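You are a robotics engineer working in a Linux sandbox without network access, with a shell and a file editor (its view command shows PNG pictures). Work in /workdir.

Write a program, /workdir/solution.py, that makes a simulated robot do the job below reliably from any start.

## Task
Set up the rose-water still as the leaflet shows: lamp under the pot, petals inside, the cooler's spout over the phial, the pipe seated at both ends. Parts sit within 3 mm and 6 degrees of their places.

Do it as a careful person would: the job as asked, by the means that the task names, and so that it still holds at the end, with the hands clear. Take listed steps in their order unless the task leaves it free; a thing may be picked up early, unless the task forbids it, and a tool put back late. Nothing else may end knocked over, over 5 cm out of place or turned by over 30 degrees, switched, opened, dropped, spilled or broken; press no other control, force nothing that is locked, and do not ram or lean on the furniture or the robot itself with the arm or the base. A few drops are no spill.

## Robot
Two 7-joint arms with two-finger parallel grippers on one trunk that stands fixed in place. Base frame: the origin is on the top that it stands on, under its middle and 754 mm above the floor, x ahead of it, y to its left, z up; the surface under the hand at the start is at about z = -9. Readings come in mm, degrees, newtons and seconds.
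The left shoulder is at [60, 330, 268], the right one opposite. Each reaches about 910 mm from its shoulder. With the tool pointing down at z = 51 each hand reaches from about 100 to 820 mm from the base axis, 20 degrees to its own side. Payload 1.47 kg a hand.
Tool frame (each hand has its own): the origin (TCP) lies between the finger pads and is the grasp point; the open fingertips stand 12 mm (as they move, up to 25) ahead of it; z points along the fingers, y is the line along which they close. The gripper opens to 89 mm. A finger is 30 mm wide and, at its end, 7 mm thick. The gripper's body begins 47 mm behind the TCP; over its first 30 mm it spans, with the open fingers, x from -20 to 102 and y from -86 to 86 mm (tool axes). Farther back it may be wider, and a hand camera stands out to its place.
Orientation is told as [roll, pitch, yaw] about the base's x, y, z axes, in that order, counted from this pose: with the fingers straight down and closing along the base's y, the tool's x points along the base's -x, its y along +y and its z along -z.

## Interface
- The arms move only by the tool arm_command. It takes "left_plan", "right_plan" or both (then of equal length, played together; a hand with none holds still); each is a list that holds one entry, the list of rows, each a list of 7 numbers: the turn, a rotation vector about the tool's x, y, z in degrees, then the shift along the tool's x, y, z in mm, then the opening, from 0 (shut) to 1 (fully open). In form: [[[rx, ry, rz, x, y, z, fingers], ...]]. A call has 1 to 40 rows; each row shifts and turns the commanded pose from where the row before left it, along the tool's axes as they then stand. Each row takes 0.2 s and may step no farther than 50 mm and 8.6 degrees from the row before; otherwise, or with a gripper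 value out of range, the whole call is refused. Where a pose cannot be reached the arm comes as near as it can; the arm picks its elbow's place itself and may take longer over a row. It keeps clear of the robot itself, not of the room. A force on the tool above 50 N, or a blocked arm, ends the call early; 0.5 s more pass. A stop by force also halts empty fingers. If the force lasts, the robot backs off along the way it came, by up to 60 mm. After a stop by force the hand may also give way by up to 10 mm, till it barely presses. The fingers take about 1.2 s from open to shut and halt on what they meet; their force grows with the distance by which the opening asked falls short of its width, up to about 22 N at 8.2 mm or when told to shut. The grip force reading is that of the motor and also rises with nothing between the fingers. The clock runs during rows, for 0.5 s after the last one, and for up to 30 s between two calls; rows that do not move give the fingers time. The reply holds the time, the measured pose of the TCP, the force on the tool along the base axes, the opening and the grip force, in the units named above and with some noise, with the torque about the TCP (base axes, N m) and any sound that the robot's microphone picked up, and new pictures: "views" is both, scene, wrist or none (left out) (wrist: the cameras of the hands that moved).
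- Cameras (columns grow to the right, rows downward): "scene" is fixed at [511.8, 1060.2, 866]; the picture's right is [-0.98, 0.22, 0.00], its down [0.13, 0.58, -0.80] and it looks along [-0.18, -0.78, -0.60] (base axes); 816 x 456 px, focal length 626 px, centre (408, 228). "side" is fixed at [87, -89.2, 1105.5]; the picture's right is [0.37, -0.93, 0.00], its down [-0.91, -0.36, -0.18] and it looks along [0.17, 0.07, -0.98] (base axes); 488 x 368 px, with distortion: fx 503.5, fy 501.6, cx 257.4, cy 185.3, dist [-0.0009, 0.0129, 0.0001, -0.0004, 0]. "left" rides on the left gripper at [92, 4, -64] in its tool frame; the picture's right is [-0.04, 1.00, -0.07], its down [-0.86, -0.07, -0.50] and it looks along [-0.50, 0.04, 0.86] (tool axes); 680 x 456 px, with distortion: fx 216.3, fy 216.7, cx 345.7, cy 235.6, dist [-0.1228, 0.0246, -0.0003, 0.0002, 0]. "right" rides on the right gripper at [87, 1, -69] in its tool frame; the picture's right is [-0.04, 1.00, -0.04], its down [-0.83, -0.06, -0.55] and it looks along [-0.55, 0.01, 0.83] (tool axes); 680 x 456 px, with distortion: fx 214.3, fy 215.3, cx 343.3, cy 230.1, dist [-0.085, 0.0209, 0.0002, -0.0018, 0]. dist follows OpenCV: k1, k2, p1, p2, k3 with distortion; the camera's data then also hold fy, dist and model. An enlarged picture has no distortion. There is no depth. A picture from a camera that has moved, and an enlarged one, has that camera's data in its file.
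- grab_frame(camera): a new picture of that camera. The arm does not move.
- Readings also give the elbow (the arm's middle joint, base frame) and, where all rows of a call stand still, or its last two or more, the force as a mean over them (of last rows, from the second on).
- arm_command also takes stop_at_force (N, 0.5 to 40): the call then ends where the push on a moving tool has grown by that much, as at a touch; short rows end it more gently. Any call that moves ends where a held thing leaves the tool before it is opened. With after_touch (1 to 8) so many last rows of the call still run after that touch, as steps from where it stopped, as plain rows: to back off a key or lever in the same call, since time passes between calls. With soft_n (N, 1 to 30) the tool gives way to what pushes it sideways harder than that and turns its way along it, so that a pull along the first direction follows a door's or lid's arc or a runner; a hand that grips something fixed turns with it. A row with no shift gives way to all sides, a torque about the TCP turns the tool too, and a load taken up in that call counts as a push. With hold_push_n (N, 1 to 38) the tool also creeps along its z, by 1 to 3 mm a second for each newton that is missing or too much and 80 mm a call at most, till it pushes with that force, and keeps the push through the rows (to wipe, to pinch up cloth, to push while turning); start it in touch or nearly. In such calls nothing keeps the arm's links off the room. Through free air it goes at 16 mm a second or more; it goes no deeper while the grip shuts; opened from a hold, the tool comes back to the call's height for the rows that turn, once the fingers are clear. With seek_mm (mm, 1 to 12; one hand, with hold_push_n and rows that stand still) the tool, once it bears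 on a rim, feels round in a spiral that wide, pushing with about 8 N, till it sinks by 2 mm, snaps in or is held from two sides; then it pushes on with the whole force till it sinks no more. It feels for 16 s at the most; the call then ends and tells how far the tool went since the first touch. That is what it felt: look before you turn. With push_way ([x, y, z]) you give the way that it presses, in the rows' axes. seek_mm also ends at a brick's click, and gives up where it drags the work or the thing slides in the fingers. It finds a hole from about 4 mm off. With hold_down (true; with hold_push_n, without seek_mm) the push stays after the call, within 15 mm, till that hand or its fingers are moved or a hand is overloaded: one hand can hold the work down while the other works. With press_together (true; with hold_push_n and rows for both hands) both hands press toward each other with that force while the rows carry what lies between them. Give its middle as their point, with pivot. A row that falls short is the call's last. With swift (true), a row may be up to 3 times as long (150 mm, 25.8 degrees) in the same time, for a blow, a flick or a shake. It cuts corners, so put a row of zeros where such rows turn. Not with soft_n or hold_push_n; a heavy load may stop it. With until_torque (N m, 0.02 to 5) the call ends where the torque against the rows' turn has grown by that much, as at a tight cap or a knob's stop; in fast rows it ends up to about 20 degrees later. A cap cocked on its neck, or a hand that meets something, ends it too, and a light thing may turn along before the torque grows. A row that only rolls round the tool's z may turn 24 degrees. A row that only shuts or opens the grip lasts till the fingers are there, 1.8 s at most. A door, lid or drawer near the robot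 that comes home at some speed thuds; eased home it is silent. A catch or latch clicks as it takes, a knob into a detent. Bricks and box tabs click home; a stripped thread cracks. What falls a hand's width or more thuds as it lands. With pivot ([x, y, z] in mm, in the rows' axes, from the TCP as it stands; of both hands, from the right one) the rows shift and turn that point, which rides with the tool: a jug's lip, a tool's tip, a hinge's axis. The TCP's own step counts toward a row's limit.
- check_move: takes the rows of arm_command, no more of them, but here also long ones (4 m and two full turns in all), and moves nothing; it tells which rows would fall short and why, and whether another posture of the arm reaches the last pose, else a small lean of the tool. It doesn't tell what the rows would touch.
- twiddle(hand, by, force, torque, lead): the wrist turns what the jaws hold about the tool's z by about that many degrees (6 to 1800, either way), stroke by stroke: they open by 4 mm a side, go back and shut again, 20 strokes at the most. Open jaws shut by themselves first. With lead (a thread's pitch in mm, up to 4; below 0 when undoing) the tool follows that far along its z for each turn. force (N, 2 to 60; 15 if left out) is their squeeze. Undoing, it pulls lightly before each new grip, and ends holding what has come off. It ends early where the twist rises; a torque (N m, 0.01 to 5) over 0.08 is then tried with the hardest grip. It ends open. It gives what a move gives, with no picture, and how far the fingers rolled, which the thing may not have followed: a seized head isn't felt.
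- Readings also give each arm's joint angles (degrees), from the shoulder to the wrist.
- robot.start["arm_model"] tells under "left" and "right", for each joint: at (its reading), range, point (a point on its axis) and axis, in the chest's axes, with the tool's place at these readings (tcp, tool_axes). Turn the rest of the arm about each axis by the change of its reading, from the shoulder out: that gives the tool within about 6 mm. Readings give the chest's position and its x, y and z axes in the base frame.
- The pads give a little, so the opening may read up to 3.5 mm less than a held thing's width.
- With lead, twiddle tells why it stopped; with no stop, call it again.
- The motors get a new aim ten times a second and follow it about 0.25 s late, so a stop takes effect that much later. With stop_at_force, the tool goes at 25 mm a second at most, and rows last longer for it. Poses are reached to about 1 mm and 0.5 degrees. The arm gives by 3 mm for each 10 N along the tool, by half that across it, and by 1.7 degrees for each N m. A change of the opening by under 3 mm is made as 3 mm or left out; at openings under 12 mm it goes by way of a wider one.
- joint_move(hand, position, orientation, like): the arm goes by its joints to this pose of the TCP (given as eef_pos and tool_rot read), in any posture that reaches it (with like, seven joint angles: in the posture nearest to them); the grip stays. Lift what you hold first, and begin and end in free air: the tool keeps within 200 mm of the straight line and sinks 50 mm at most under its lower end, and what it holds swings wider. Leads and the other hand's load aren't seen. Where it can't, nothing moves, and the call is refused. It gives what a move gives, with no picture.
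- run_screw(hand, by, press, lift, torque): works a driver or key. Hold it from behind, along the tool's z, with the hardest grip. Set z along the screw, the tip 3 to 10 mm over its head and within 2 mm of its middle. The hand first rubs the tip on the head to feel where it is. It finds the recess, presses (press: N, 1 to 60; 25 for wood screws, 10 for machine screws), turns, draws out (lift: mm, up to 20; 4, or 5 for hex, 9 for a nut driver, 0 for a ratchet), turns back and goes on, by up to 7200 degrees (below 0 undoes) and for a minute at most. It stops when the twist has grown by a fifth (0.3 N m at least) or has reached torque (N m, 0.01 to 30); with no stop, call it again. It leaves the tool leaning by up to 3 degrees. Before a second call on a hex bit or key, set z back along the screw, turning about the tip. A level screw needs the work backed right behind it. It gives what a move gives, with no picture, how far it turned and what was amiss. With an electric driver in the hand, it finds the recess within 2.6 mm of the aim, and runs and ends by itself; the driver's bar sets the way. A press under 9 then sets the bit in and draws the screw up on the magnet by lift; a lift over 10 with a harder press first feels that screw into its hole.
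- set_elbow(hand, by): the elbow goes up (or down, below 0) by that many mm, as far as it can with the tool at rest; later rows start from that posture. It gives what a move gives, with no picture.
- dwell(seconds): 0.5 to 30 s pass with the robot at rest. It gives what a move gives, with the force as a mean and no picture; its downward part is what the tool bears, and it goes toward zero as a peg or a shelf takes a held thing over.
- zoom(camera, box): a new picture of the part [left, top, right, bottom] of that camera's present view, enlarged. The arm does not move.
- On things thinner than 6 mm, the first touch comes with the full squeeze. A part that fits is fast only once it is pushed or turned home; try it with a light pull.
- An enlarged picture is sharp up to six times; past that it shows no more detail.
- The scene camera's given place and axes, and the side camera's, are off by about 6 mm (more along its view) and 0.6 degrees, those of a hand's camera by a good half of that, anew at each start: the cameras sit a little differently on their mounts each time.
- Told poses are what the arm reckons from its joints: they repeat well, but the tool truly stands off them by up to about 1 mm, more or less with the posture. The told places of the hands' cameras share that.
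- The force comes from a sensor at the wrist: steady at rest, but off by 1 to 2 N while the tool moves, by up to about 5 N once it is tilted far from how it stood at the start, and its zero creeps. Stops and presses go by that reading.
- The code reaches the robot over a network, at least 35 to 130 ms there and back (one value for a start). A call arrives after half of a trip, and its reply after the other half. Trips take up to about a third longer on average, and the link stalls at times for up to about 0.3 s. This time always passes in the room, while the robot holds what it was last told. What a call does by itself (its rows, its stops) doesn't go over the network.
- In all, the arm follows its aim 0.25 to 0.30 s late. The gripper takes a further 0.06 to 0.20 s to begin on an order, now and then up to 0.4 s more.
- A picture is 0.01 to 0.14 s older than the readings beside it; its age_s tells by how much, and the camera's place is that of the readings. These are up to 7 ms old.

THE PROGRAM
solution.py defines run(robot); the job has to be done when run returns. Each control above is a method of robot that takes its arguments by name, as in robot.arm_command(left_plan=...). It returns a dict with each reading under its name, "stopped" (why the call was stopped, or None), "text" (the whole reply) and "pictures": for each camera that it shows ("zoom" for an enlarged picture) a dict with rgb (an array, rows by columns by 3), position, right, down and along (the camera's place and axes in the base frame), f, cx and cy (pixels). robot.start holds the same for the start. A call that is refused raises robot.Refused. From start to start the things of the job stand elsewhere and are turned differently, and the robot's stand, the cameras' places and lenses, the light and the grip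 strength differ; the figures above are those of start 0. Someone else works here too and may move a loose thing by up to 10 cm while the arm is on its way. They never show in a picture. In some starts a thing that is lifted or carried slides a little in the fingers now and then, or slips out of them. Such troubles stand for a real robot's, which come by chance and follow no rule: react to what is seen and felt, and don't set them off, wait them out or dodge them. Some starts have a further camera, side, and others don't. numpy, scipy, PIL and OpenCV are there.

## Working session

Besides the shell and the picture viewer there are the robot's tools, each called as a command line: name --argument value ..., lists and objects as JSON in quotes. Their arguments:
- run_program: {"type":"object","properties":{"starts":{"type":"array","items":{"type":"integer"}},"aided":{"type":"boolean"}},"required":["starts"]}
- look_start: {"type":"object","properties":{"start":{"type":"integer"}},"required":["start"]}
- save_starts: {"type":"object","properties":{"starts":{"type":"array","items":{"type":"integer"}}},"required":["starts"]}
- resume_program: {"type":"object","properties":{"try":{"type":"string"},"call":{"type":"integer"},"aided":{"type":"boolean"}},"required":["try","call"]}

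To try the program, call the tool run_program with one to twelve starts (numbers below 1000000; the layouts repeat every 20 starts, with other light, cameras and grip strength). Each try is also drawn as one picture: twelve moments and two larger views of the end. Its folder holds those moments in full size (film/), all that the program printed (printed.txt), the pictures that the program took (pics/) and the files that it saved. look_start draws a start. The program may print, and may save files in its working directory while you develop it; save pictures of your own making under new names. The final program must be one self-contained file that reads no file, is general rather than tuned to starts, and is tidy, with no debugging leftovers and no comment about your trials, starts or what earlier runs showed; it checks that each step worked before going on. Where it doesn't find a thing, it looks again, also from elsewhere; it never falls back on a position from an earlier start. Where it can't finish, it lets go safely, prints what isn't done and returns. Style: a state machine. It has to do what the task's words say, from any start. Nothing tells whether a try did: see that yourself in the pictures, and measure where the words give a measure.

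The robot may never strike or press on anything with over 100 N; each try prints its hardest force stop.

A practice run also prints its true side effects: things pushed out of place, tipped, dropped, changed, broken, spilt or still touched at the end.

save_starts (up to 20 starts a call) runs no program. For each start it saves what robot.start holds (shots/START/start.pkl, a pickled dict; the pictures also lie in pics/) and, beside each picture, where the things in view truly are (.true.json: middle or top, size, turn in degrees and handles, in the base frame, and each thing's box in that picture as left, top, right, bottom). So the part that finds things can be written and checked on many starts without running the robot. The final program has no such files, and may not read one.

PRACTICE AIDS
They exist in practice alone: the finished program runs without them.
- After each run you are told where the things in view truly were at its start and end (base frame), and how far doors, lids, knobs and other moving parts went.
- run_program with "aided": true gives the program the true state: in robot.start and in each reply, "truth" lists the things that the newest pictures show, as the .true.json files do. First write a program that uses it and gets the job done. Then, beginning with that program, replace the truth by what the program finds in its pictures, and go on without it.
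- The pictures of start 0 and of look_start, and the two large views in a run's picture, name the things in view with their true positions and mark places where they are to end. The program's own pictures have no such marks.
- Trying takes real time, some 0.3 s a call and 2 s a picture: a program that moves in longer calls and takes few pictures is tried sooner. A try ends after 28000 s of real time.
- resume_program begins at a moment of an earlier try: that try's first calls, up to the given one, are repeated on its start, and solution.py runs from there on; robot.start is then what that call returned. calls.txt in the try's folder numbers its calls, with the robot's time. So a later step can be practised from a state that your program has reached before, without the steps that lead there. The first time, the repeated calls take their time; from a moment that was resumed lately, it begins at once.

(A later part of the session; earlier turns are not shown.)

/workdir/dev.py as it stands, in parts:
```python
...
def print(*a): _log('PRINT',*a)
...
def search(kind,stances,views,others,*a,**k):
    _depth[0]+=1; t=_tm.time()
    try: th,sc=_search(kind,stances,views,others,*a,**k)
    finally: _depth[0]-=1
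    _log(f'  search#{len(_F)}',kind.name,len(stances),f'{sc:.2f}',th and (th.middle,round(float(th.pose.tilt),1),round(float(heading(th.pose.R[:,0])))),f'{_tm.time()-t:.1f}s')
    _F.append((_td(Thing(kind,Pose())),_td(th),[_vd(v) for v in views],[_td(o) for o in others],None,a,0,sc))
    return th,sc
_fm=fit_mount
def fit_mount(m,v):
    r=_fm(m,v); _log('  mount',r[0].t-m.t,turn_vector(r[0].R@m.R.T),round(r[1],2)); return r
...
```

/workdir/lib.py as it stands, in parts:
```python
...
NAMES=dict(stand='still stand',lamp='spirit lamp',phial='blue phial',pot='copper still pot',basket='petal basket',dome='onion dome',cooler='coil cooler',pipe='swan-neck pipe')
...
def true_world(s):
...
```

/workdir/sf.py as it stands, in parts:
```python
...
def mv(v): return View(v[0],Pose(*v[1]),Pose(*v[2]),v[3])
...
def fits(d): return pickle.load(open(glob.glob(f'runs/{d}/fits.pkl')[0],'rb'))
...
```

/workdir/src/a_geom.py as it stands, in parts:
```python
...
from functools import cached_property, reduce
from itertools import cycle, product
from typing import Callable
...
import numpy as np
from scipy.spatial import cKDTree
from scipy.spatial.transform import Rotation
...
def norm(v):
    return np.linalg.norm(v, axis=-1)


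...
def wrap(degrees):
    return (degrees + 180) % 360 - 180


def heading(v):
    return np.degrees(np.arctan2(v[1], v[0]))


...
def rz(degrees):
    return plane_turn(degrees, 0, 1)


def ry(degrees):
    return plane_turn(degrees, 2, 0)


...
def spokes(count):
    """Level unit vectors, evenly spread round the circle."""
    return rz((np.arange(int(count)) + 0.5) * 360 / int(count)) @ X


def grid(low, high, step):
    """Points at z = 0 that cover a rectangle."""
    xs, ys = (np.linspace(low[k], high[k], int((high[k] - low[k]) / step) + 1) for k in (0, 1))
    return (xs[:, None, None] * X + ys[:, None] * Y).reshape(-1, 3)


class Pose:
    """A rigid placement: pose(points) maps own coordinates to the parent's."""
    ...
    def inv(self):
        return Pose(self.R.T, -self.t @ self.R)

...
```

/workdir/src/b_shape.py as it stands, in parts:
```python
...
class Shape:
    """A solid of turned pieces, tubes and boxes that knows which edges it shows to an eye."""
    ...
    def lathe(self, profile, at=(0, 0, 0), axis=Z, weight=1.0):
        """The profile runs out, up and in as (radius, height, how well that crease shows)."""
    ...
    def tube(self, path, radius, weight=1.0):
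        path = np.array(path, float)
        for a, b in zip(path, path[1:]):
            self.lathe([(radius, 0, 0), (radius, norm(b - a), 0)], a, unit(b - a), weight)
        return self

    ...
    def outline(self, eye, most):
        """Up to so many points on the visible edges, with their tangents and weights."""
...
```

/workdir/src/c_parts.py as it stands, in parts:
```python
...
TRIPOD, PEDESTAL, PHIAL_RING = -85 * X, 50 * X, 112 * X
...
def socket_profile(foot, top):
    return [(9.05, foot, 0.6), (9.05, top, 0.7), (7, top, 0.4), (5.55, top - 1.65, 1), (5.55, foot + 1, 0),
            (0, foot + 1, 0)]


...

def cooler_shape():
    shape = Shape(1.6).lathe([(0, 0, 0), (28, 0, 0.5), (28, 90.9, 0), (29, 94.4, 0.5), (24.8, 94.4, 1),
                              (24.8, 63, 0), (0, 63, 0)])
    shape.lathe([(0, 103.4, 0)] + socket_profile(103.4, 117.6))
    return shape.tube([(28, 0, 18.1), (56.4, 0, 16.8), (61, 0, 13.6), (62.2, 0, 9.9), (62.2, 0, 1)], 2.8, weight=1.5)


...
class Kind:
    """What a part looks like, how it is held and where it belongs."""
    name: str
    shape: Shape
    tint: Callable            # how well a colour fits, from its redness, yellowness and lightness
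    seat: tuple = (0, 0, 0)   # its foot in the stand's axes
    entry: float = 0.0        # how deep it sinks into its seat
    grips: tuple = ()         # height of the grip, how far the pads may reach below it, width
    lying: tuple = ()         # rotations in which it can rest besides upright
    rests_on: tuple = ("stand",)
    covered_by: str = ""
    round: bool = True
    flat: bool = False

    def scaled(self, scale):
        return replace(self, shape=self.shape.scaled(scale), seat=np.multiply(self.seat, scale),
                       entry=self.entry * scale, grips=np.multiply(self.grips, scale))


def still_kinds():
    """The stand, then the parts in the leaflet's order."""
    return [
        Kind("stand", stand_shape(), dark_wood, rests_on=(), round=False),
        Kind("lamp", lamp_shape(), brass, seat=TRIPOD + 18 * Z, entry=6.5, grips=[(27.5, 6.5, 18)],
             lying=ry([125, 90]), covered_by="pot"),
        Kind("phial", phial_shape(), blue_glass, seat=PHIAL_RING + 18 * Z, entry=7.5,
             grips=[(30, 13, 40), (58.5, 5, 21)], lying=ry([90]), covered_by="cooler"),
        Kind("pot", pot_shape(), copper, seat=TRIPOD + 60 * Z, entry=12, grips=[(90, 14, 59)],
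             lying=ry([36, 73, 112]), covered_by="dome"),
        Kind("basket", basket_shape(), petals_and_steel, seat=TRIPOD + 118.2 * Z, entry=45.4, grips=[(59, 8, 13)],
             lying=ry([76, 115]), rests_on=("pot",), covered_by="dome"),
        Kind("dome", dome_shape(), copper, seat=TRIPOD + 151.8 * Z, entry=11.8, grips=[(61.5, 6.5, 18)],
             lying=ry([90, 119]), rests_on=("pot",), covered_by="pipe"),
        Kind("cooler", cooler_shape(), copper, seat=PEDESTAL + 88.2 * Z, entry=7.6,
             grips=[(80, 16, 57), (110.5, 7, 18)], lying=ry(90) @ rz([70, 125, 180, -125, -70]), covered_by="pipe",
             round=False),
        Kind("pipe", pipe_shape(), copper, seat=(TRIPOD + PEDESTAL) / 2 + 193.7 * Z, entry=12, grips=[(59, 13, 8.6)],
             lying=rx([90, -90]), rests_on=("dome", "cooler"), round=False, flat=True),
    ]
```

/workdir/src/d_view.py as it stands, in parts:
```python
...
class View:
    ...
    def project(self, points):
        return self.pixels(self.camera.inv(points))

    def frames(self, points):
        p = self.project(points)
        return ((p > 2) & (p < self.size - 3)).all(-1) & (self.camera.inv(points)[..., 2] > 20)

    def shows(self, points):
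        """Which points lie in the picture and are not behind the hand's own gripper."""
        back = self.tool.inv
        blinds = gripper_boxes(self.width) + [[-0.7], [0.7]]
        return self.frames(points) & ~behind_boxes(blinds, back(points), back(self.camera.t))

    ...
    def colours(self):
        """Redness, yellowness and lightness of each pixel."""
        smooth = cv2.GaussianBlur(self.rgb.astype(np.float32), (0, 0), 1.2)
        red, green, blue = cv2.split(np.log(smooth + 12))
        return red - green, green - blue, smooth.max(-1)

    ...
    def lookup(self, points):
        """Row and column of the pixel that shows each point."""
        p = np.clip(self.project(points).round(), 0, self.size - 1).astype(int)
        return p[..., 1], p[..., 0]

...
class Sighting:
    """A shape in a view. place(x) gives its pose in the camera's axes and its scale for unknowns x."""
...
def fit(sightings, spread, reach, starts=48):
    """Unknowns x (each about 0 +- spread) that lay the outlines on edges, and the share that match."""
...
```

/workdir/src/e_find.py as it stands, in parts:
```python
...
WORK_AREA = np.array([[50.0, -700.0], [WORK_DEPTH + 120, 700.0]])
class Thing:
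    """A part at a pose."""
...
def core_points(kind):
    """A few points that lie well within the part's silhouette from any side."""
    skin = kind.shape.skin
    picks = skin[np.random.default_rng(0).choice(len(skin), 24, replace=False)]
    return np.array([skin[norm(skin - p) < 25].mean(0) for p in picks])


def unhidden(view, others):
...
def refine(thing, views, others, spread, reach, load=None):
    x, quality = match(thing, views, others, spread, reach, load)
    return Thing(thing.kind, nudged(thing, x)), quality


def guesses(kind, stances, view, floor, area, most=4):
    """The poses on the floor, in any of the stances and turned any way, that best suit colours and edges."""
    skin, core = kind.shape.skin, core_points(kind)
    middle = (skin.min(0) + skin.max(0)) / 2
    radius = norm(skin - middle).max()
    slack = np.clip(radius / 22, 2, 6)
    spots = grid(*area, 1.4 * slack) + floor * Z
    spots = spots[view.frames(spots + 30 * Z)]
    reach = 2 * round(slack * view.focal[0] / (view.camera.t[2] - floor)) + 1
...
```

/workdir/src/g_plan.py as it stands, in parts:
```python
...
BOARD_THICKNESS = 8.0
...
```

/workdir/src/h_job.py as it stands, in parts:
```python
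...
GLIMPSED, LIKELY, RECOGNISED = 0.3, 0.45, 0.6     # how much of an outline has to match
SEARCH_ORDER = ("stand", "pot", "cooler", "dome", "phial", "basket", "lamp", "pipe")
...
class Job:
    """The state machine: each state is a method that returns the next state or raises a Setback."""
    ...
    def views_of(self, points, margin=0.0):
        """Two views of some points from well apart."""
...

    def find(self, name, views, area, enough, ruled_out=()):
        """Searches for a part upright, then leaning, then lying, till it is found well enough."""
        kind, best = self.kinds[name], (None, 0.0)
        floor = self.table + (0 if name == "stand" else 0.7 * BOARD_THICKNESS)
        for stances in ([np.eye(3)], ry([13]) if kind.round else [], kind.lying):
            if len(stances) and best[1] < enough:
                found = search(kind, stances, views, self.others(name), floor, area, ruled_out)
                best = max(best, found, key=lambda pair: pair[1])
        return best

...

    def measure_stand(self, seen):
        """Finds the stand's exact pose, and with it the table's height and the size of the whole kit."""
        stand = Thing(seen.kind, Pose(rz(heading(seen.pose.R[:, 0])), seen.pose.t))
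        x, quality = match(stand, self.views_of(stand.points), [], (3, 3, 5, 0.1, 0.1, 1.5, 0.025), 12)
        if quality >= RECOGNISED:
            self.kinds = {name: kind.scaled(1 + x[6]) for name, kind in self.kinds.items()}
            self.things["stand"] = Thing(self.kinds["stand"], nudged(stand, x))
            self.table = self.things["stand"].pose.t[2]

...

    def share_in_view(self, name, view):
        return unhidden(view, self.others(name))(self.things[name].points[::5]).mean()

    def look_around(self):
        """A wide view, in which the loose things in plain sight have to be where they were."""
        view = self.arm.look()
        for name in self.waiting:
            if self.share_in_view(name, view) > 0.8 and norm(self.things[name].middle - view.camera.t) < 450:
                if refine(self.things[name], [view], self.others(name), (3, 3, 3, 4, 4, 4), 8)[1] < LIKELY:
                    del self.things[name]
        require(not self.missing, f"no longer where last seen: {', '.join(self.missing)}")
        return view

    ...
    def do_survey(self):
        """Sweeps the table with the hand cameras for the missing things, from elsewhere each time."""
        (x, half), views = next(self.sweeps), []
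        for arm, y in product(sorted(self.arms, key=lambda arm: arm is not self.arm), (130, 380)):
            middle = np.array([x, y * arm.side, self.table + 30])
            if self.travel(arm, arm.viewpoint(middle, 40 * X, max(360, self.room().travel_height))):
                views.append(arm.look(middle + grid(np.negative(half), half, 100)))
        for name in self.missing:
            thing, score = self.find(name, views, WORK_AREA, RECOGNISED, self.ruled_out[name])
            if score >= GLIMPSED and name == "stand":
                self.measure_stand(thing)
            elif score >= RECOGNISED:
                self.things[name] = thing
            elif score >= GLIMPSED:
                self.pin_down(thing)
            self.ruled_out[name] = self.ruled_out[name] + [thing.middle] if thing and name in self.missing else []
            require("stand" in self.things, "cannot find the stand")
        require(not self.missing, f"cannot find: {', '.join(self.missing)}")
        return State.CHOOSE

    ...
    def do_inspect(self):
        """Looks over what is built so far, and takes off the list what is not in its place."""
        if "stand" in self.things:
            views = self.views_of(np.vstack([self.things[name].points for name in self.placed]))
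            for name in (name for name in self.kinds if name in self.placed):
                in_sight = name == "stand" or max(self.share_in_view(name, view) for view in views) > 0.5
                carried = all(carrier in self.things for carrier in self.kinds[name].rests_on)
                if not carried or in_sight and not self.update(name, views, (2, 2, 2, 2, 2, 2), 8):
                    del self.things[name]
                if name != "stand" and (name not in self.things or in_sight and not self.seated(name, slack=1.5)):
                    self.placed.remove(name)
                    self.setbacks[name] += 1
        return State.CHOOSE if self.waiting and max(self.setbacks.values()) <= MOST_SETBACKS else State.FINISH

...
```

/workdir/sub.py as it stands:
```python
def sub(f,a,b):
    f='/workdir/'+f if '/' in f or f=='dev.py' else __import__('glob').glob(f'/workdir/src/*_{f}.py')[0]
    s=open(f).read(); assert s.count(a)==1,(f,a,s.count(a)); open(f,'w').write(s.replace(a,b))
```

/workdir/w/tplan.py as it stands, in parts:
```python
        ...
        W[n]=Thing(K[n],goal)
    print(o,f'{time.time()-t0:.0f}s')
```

```bash
cd /workdir && python3 - <<'E'
from sub import sub
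s=open('src/e_find.py').read()
a=s.index('def guesses('); b=s.index('def fit_mount')
s=s[:a]+'''def with_spout(thing, views, others):
    """A part turned about its axis to where the views show its spout, and how well the spout shows."""
    spout, best = thing.kind.spout, (0.0, thing.pose)
    body = Thing(replace(thing.kind, shape=thing.kind.shape.without(spout)), thing.pose)
    for spin in range(0, 360, 12):
        def pose(x):
            return thing.pose @ Pose(rz(spin + x[0]), x[1:])

        sightings = [Sighting(view, spout, lambda x, view=view: (view.camera.inv @ pose(x), 1),
                              unhidden(view, others + [body])) for view in views]
        x, quality = fit(sightings, (5, 0.7, 0.7, 1.5), 8, starts=12)
        seen = Thing(replace(thing.kind, shape=spout), pose(x))
        shown = max(s.shown(seen.points).mean() * np.sqrt(seen.tint(s.view)) for s in sightings)
        best = max(best, (quality * min(1, shown / 0.6), thing.pose @ Pose(rz(spin + x[0]))), key=lambda pair: pair[0])
    return Thing(thing.kind, best[1]), best[0]


def table_top(views, height):
    """Points on the bare table, known by the colour that is commonest in its middle."""
    spots = grid(*WORK_AREA, 15) + height * Z
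    patches = spots[:, None] + 12 * spokes(8)
    bare = np.zeros(len(spots), bool)
    for view in views:
        hues = np.stack([c[view.lookup(patches)] for c in view.colours[:2]], -1)
        seen = view.frames(patches).all(1) & view.shows(spots)
        central = hues[seen & (np.abs(spots[:, 1]) < 500)].mean(1)
        commonest = central[cKDTree(central).query_ball_point(central, 0.08, return_length=True).argmax()]
        bare |= seen & (norm(hues - commonest) < 0.1).all(1)
    return spots[bare]


def guesses(kind, stances, view, ground, most=4):
    """The poses on the ground, in any of the stances and turned any way, that best suit colours and edges."""
    skin, core = kind.shape.skin, core_points(kind)
    middle = (skin.min(0) + skin.max(0)) / 2
    radius = norm(skin - middle).max()
    slack = np.clip(radius / 22, 2, 6)
    spots = ground(1.4 * slack)
    spots = spots[view.frames(spots + 30 * Z)]
    reach = 2 * round(slack * view.focal[0] / view.camera.t[2]) + 1
    edges = np.array([cv2.dilate(m, np.ones((reach, reach))) for m in view.edge_maps])
    tint = kind.tint(*view.colours)
    found = []
    for stance in stances:
        lever = radius * (norm(stance[:2, 2]) if kind.round else 1)
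        for R in rz(np.linspace(0, 360, int(2.5 * lever / slack) + 1, endpoint=False)) @ stance:
            feet = spots - R @ middle * (1, 1, 0) - (skin @ R[2]).min() * Z
            feet = feet[tint[view.lookup(feet[:, None] + core[:3] @ R.T)].mean(1) > 0.25]
            tiles = (feet[:, :2] // 140) @ (1, 100)
            for tile in np.unique(tiles):
                near = feet[tiles == tile]
                pose = Pose(R, near.mean(0))
                points, tangents, weights = kind.shape.outline(pose.inv(view.camera.t), 72)
                way = view.project(pose(points + tangents)) - view.project(pose(points))
                direction = np.round(heading(way.T) / 22.5 + 4).astype(int) % 8
                for some, keep in ((np.s_[::4], 100), (np.s_[:], 1)):
                    rows, columns = view.lookup(near[:, None] + points[some] @ R.T)
                    colour = tint[view.lookup(near[:, None] + core[some] @ R.T)].mean(1)
                    score = edges[direction[some], rows, columns] @ weights[some] / weights.sum() * np.sqrt(colour)
                    near = near[np.argsort(-score)[:keep]]
                found.append((score.max(), Pose(R, near[0])))
    chosen = []
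    for _, pose in sorted(found, key=lambda pair: -pair[0]):
        if all(norm(pose(core) - other(core)).mean() > 0.35 * radius for other in chosen):
            chosen.append(pose)
            yield Thing(kind, pose)


def in_plain_view(thing, views, others):
    """The largest share of a thing that any of the views has a clear line to."""
    return max(unhidden(view, others)(thing.points[::5]).mean() for view in views)


def search(kind, stances, views, others, ground, ruled_out):
    """The likeliest place of a part in the views, away from the places ruled out, and its score."""
    def possible(thing):
        return (in_plain_view(thing, [view], others) > 0.6 and not any(map(thing.overlaps, others))
                and all(norm(thing.middle - place) > 20 for place in ruled_out))

    best, best_score, tried = None, 0.0, []
    for view in views:
        for guess in islice(filter(possible, islice(guesses(kind, stances, view, ground), 80)), 4):
            if all(norm(guess.points - thing.points).mean() > 6 for thing in tried):
                seeing = [v for v in views if v.shows(guess.points[::5]).mean() > 0.4]
                thing, quality = refine(guess, seeing, others, (4, 4, 4, 5, 5, 5), 10)
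                tried += [guess, thing]
                score = quality * np.sqrt(min(1, thing.tint(view) / 0.7))
                if score > best_score and possible(thing):
                    best, best_score = thing, score
    return best, best_score


'''+s[b:]
s=s.replace('def guesses(kind, stances, view, ground, most=4):\n    """The poses on the ground, in any of the stances and turned any way, that best suit colours and edges."""','def guesses(kind, stances, view, ground):\n    """Poses on the ground, in any of the stances and turned any way, that suit colours and edges; best first."""')
open('src/e_find.py','w').write(s)
sub('geom','import cycle, product','import cycle, islice, product')
sub('geom','import cKDTree','import Delaunay, cKDTree')
sub('find','''    body = Thing(replace(thing.kind, shape=thing.kind.shape.without(spout)), thing.pose)
    for spin in range(0, 360, 12):
        def pose(x):
            return thing.pose @ Pose(rz(spin + x[0]), x[1:])

''','''    for spin in range(0, 360, 12):
        def pose(x):
            return thing.pose @ Pose(rz(spin + x[0]), x[1:])

        body = Thing(thing.kind, thing.pose @ Pose(rz(spin + 180)))
''')
sub('parts','''def cooler_shape():
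    shape = Shape(1.6).lathe([(0, 0, 0), (28, 0, 0.5), (28, 90.9, 0), (29, 94.4, 0.5), (24.8, 94.4, 1),
                              (24.8, 63, 0), (0, 63, 0)])
    shape.lathe([(0, 103.4, 0)] + socket_profile(103.4, 117.6))
    return shape.tube([(28, 0, 18.1), (56.4, 0, 16.8), (61, 0, 13.6), (62.2, 0, 9.9), (62.2, 0, 1)], 2.8, weight=1.5)
''','''def spout_shape():
    return Shape(1.6).tube([(28, 0, 18.1), (56.4, 0, 16.8), (61, 0, 13.6), (62.2, 0, 9.9), (62.2, 0, 1)], 2.8, 1.5)


def cooler_shape():
    shape = spout_shape().lathe([(0, 0, 0), (28, 0, 0.5), (28, 90.9, 0), (29, 94.4, 0.5), (24.8, 94.4, 1),
                                 (24.8, 63, 0), (0, 63, 0)])
    return shape.lathe([(0, 103.4, 0)] + socket_profile(103.4, 117.6))
''')
sub('parts','''    flat: bool = False
''','''    flat: bool = False
    spout: Shape = None
''')
sub('parts','''entry=self.entry * scale, grips=np.multiply(self.grips, scale))''','''entry=self.entry * scale, grips=np.multiply(self.grips, scale),
                       spout=self.spout and self.spout.scaled(scale))''')
sub('parts','''lying=ry(90) @ rz([70, 125, 180, -125, -70]), covered_by="pipe",
             round=False)''','''lying=ry(90) @ rz([70, 180, -70]), covered_by="pipe",
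             round=False, spout=spout_shape())''')
sub('parts','TRIPOD + 18 * Z, entry=6.5','TRIPOD + 18.8 * Z, entry=6')
sub('parts','PHIAL_RING + 18 * Z, entry=7.5','PHIAL_RING + 19 * Z, entry=7')
sub('parts','TRIPOD + 60 * Z','TRIPOD + 60.5 * Z')
sub('parts','118.2 * Z','118.8 * Z')
sub('parts','151.8 * Z','152.5 * Z')
sub('parts','seat=PEDESTAL + 88.2 * Z','seat=PEDESTAL + 89 * Z')
sub('parts','193.7 * Z','194.4 * Z')

# job
s=open('src/h_job.py').read()
a=s.index('    def find(self'); b=s.index('    def measure_stand')
s=s[:a]+'''    def find(self, name, views, area, enough, level=-np.inf, ruled_out=()):
        """Searches among the area's points for a part upright, leaning, then lying, till it is found well enough."""
        def ground(step):
            spots = grid(area.min(0), area.max(0), step) + (self.table + 0.6 * BOARD_THICKNESS) * Z
            spots = spots[Delaunay(area[:, :2]).find_simplex(spots[:, :2]) >= 0]
            for thing in self.others():
                for _, corner in thing.kind.shape.boxes:
                    spots[(np.abs(thing.pose.inv(spots)) < corner).all(1), 2] = self.table + corner[2]
            return np.maximum(spots, (-np.inf, -np.inf, level))

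        kind, best = self.kinds[name], (None, 0.0)
        for stances in ([np.eye(3)], ry([14]) if kind.round else [], kind.lying):
            if len(stances) and best[1] < enough:
                found = search(kind, stances, views, self.others(name), ground, ruled_out)
                best = max(best, found, key=lambda pair: pair[1])
        return best

    def pin_down(self, thing):
        """Looks from close by at where a part is thought to be; keeps its exact pose or forgets it."""
        name = thing.kind.name
        self.things[name] = thing
        views, others = self.views_of(thing.points, margin=30), self.others(name)
        best = refine(thing, views, others, (3, 3, 3, 4, 4, 4), 10)
        for level in [-np.inf] + [z for z in [thing.points[:, 2].min()] if z > self.table + 25]:
            if best[1] < 0.8:
                found = self.find(name, views, thing.middle + 55 * spokes(8), 0.75, level)
                best = max(best, found, key=lambda pair: pair[1])
        thing, score = best
        if thing.kind.spout and score >= LIKELY:
            thing, shown = with_spout(thing, views, others)
            thing, score = refine(thing, views, others, (1, 1, 1, 1, 1, 2), 4) if shown >= LIKELY else (thing, 0)
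        self.things[name] = thing
        if score < RECOGNISED or in_plain_view(thing, views, others) < 0.3:
            del self.things[name]

'''+s[b:]
open('src/h_job.py','w').write(s)
sub('job','''    def share_in_view(self, name, view):
        return unhidden(view, self.others(name))(self.things[name].points[::5]).mean()

''','')
sub('job','''            if self.share_in_view(name, view) > 0.8 and norm(self.things[name].middle - view.camera.t) < 450:
                if refine(self.things[name], [view], self.others(name), (3, 3, 3, 4, 4, 4), 8)[1] < LIKELY:
''','''            thing, others = self.things[name], self.others(name)
            if norm(thing.middle - view.camera.t) < 450 and in_plain_view(thing, [view], others) > 0.8:
                if refine(thing, [view], others, (3, 3, 3, 4, 4, 4), 8)[1] < LIKELY:
''')
sub('job','max(self.share_in_view(name, view) for view in views) > 0.5','in_plain_view(self.things[name], views, self.others(name)) > 0.5')
sub('job','''        for name in self.missing:
            thing, score = self.find(name, views, WORK_AREA, RECOGNISED, self.ruled_out[name])
''','''        area = np.vstack([table_top(views, self.table) + 30 * way for way in spokes(4)] + [grid(*WORK_AREA * (1, 0.6), 99)])
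        for name in self.missing:
            thing, score = self.find(name, views, area, LIKELY, ruled_out=self.ruled_out[name])
''')
sub('dev.py',"None,a,0,sc))","None,None,0,sc))")
E
cat > w/tfind.py <<'E'
import sys; sys.path.insert(0,'.')
from sf import *
for d in sys.argv[1:]:
    s=int(d.split('start')[1]); F=fits(d); arms,K,W,T=true_world(s%20)
    J=Job(arms[0].robot); views=[mv(v) for v in F[0][2]]; t0=time.time()
    tt=table_top(views,0); area=np.vstack([tt+30*w for w in spokes(4)]+[grid(*WORK_AREA*(1,.6),99)])
    o=f'{s} y{tt[:,1].min():.0f}..{tt[:,1].max():.0f}'
    for n in SEARCH_ORDER:
        t,sc=J.find(n,views,area,LIKELY)
        e=norm(t.middle-T[NAMES[n]]['centre']) if t and NAMES[n] in T else -1
        o+=f' {n[:3]} {sc:.2f}'+(f'!{e:.0f}' if e>12 else '')
        if n=='stand': J.kinds=K; t=W[n]; J.table=t.pose.t[2]
        if n=='cooler':
            t,q=with_spout(t,views,J.others(n)); o+=f'(sp {q:.2f} {wrap(heading(t.pose.R[:,0])-T[NAMES[n]]["yaw"]):.0f})'
        if n=='pipe': o+=f'({wrap(heading(t.pose.R[:,0])-T[NAMES[n]]["yaw"]):.0f})'
        if t: J.things[n]=t
    print(o,f'{time.time()-t0:.0f}s',flush=True)
E
export OMP_NUM_THREADS=1; L=($(ls runs | grep -E "^01[23]_")); (python3 w/tfind.py ${L[@]:0:7} & python3 w/tfind.py ${L[@]:7}; wait)
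```

```text
68 y-580..655 sta 0.75 pot 0.59 coo 0.64(sp 0.70 2) dom 0.77 phi 0.46 bas 0.78 lam 0.60 pip 0.76(-1) 44s
60 y-640..580 sta 0.52 pot 0.77 coo 0.73(sp 0.67 -0) dom 0.74 phi 0.53 bas 0.78 lam 0.70 pip 0.78(0) 51s
70 y-595..640 sta 0.74 pot 0.76 coo 0.72(sp 0.65 2) dom 0.83 phi 0.48 bas 0.79 lam 0.76 pip 0.80(1) 41s
66 y-489..700 sta 0.64 pot 0.75 coo 0.76(sp 0.54 -3) dom 0.79 phi 0.71 bas 0.77 lam 0.80 pip 0.74(0) 60s
72 y-625..625 sta 0.60 pot 0.74 coo 0.83(sp 0.88 -0) dom 0.83 phi 0.71 bas 0.80 lam 0.78 pip 0.73(1) 43s
69 y-700..519 sta 0.83 pot 0.74 coo 0.79(sp 0.69 -1) dom 0.82 phi 0.70 bas 0.76 lam 0.77 pip 0.81(0) 50s
73 y-640..610 sta 0.80 pot 0.73 coo 0.72(sp 0.64 0) dom 0.72 phi 0.65 bas 0.71 lam 0.72 pip 0.76(1) 56s
61 y-700..700 sta 0.61 pot 0.68 coo 0.56!35(sp 0.71 1) dom 0.73 phi 0.45 bas 0.81 lam 0.75 pip 0.73(2) 65s
74 y-565..700 sta 0.55 pot 0.73 coo 0.85(sp 0.59 1) dom 0.77 phi 0.58 bas 0.75 lam 0.68 pip 0.75(1) 55s
62 y-549..700 sta 0.59 pot 0.63 coo 0.74(sp 0.57 1) dom 0.80 phi 0.60 bas 0.67 lam 0.68 pip 0.73(0) 56s
75 y-595..640 sta 0.86 pot 0.78 coo 0.81(sp 0.78 -0) dom 0.84 phi 0.64 bas 0.80 lam 0.77 pip 0.78(-1) 55s
63 y-504..700 sta 0.62 pot 0.53 coo 0.72(sp 0.76 1) dom 0.64 phi 0.59 bas 0.79 lam 0.63 pip 0.74(-0) 61s
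64 y-519..700 sta 0.55 pot 0.73 coo 0.86(sp 0.70 -0) dom 0.73 phi 0.61 bas 0.81 lam 0.72 pip 0.77(-0) 46s
```

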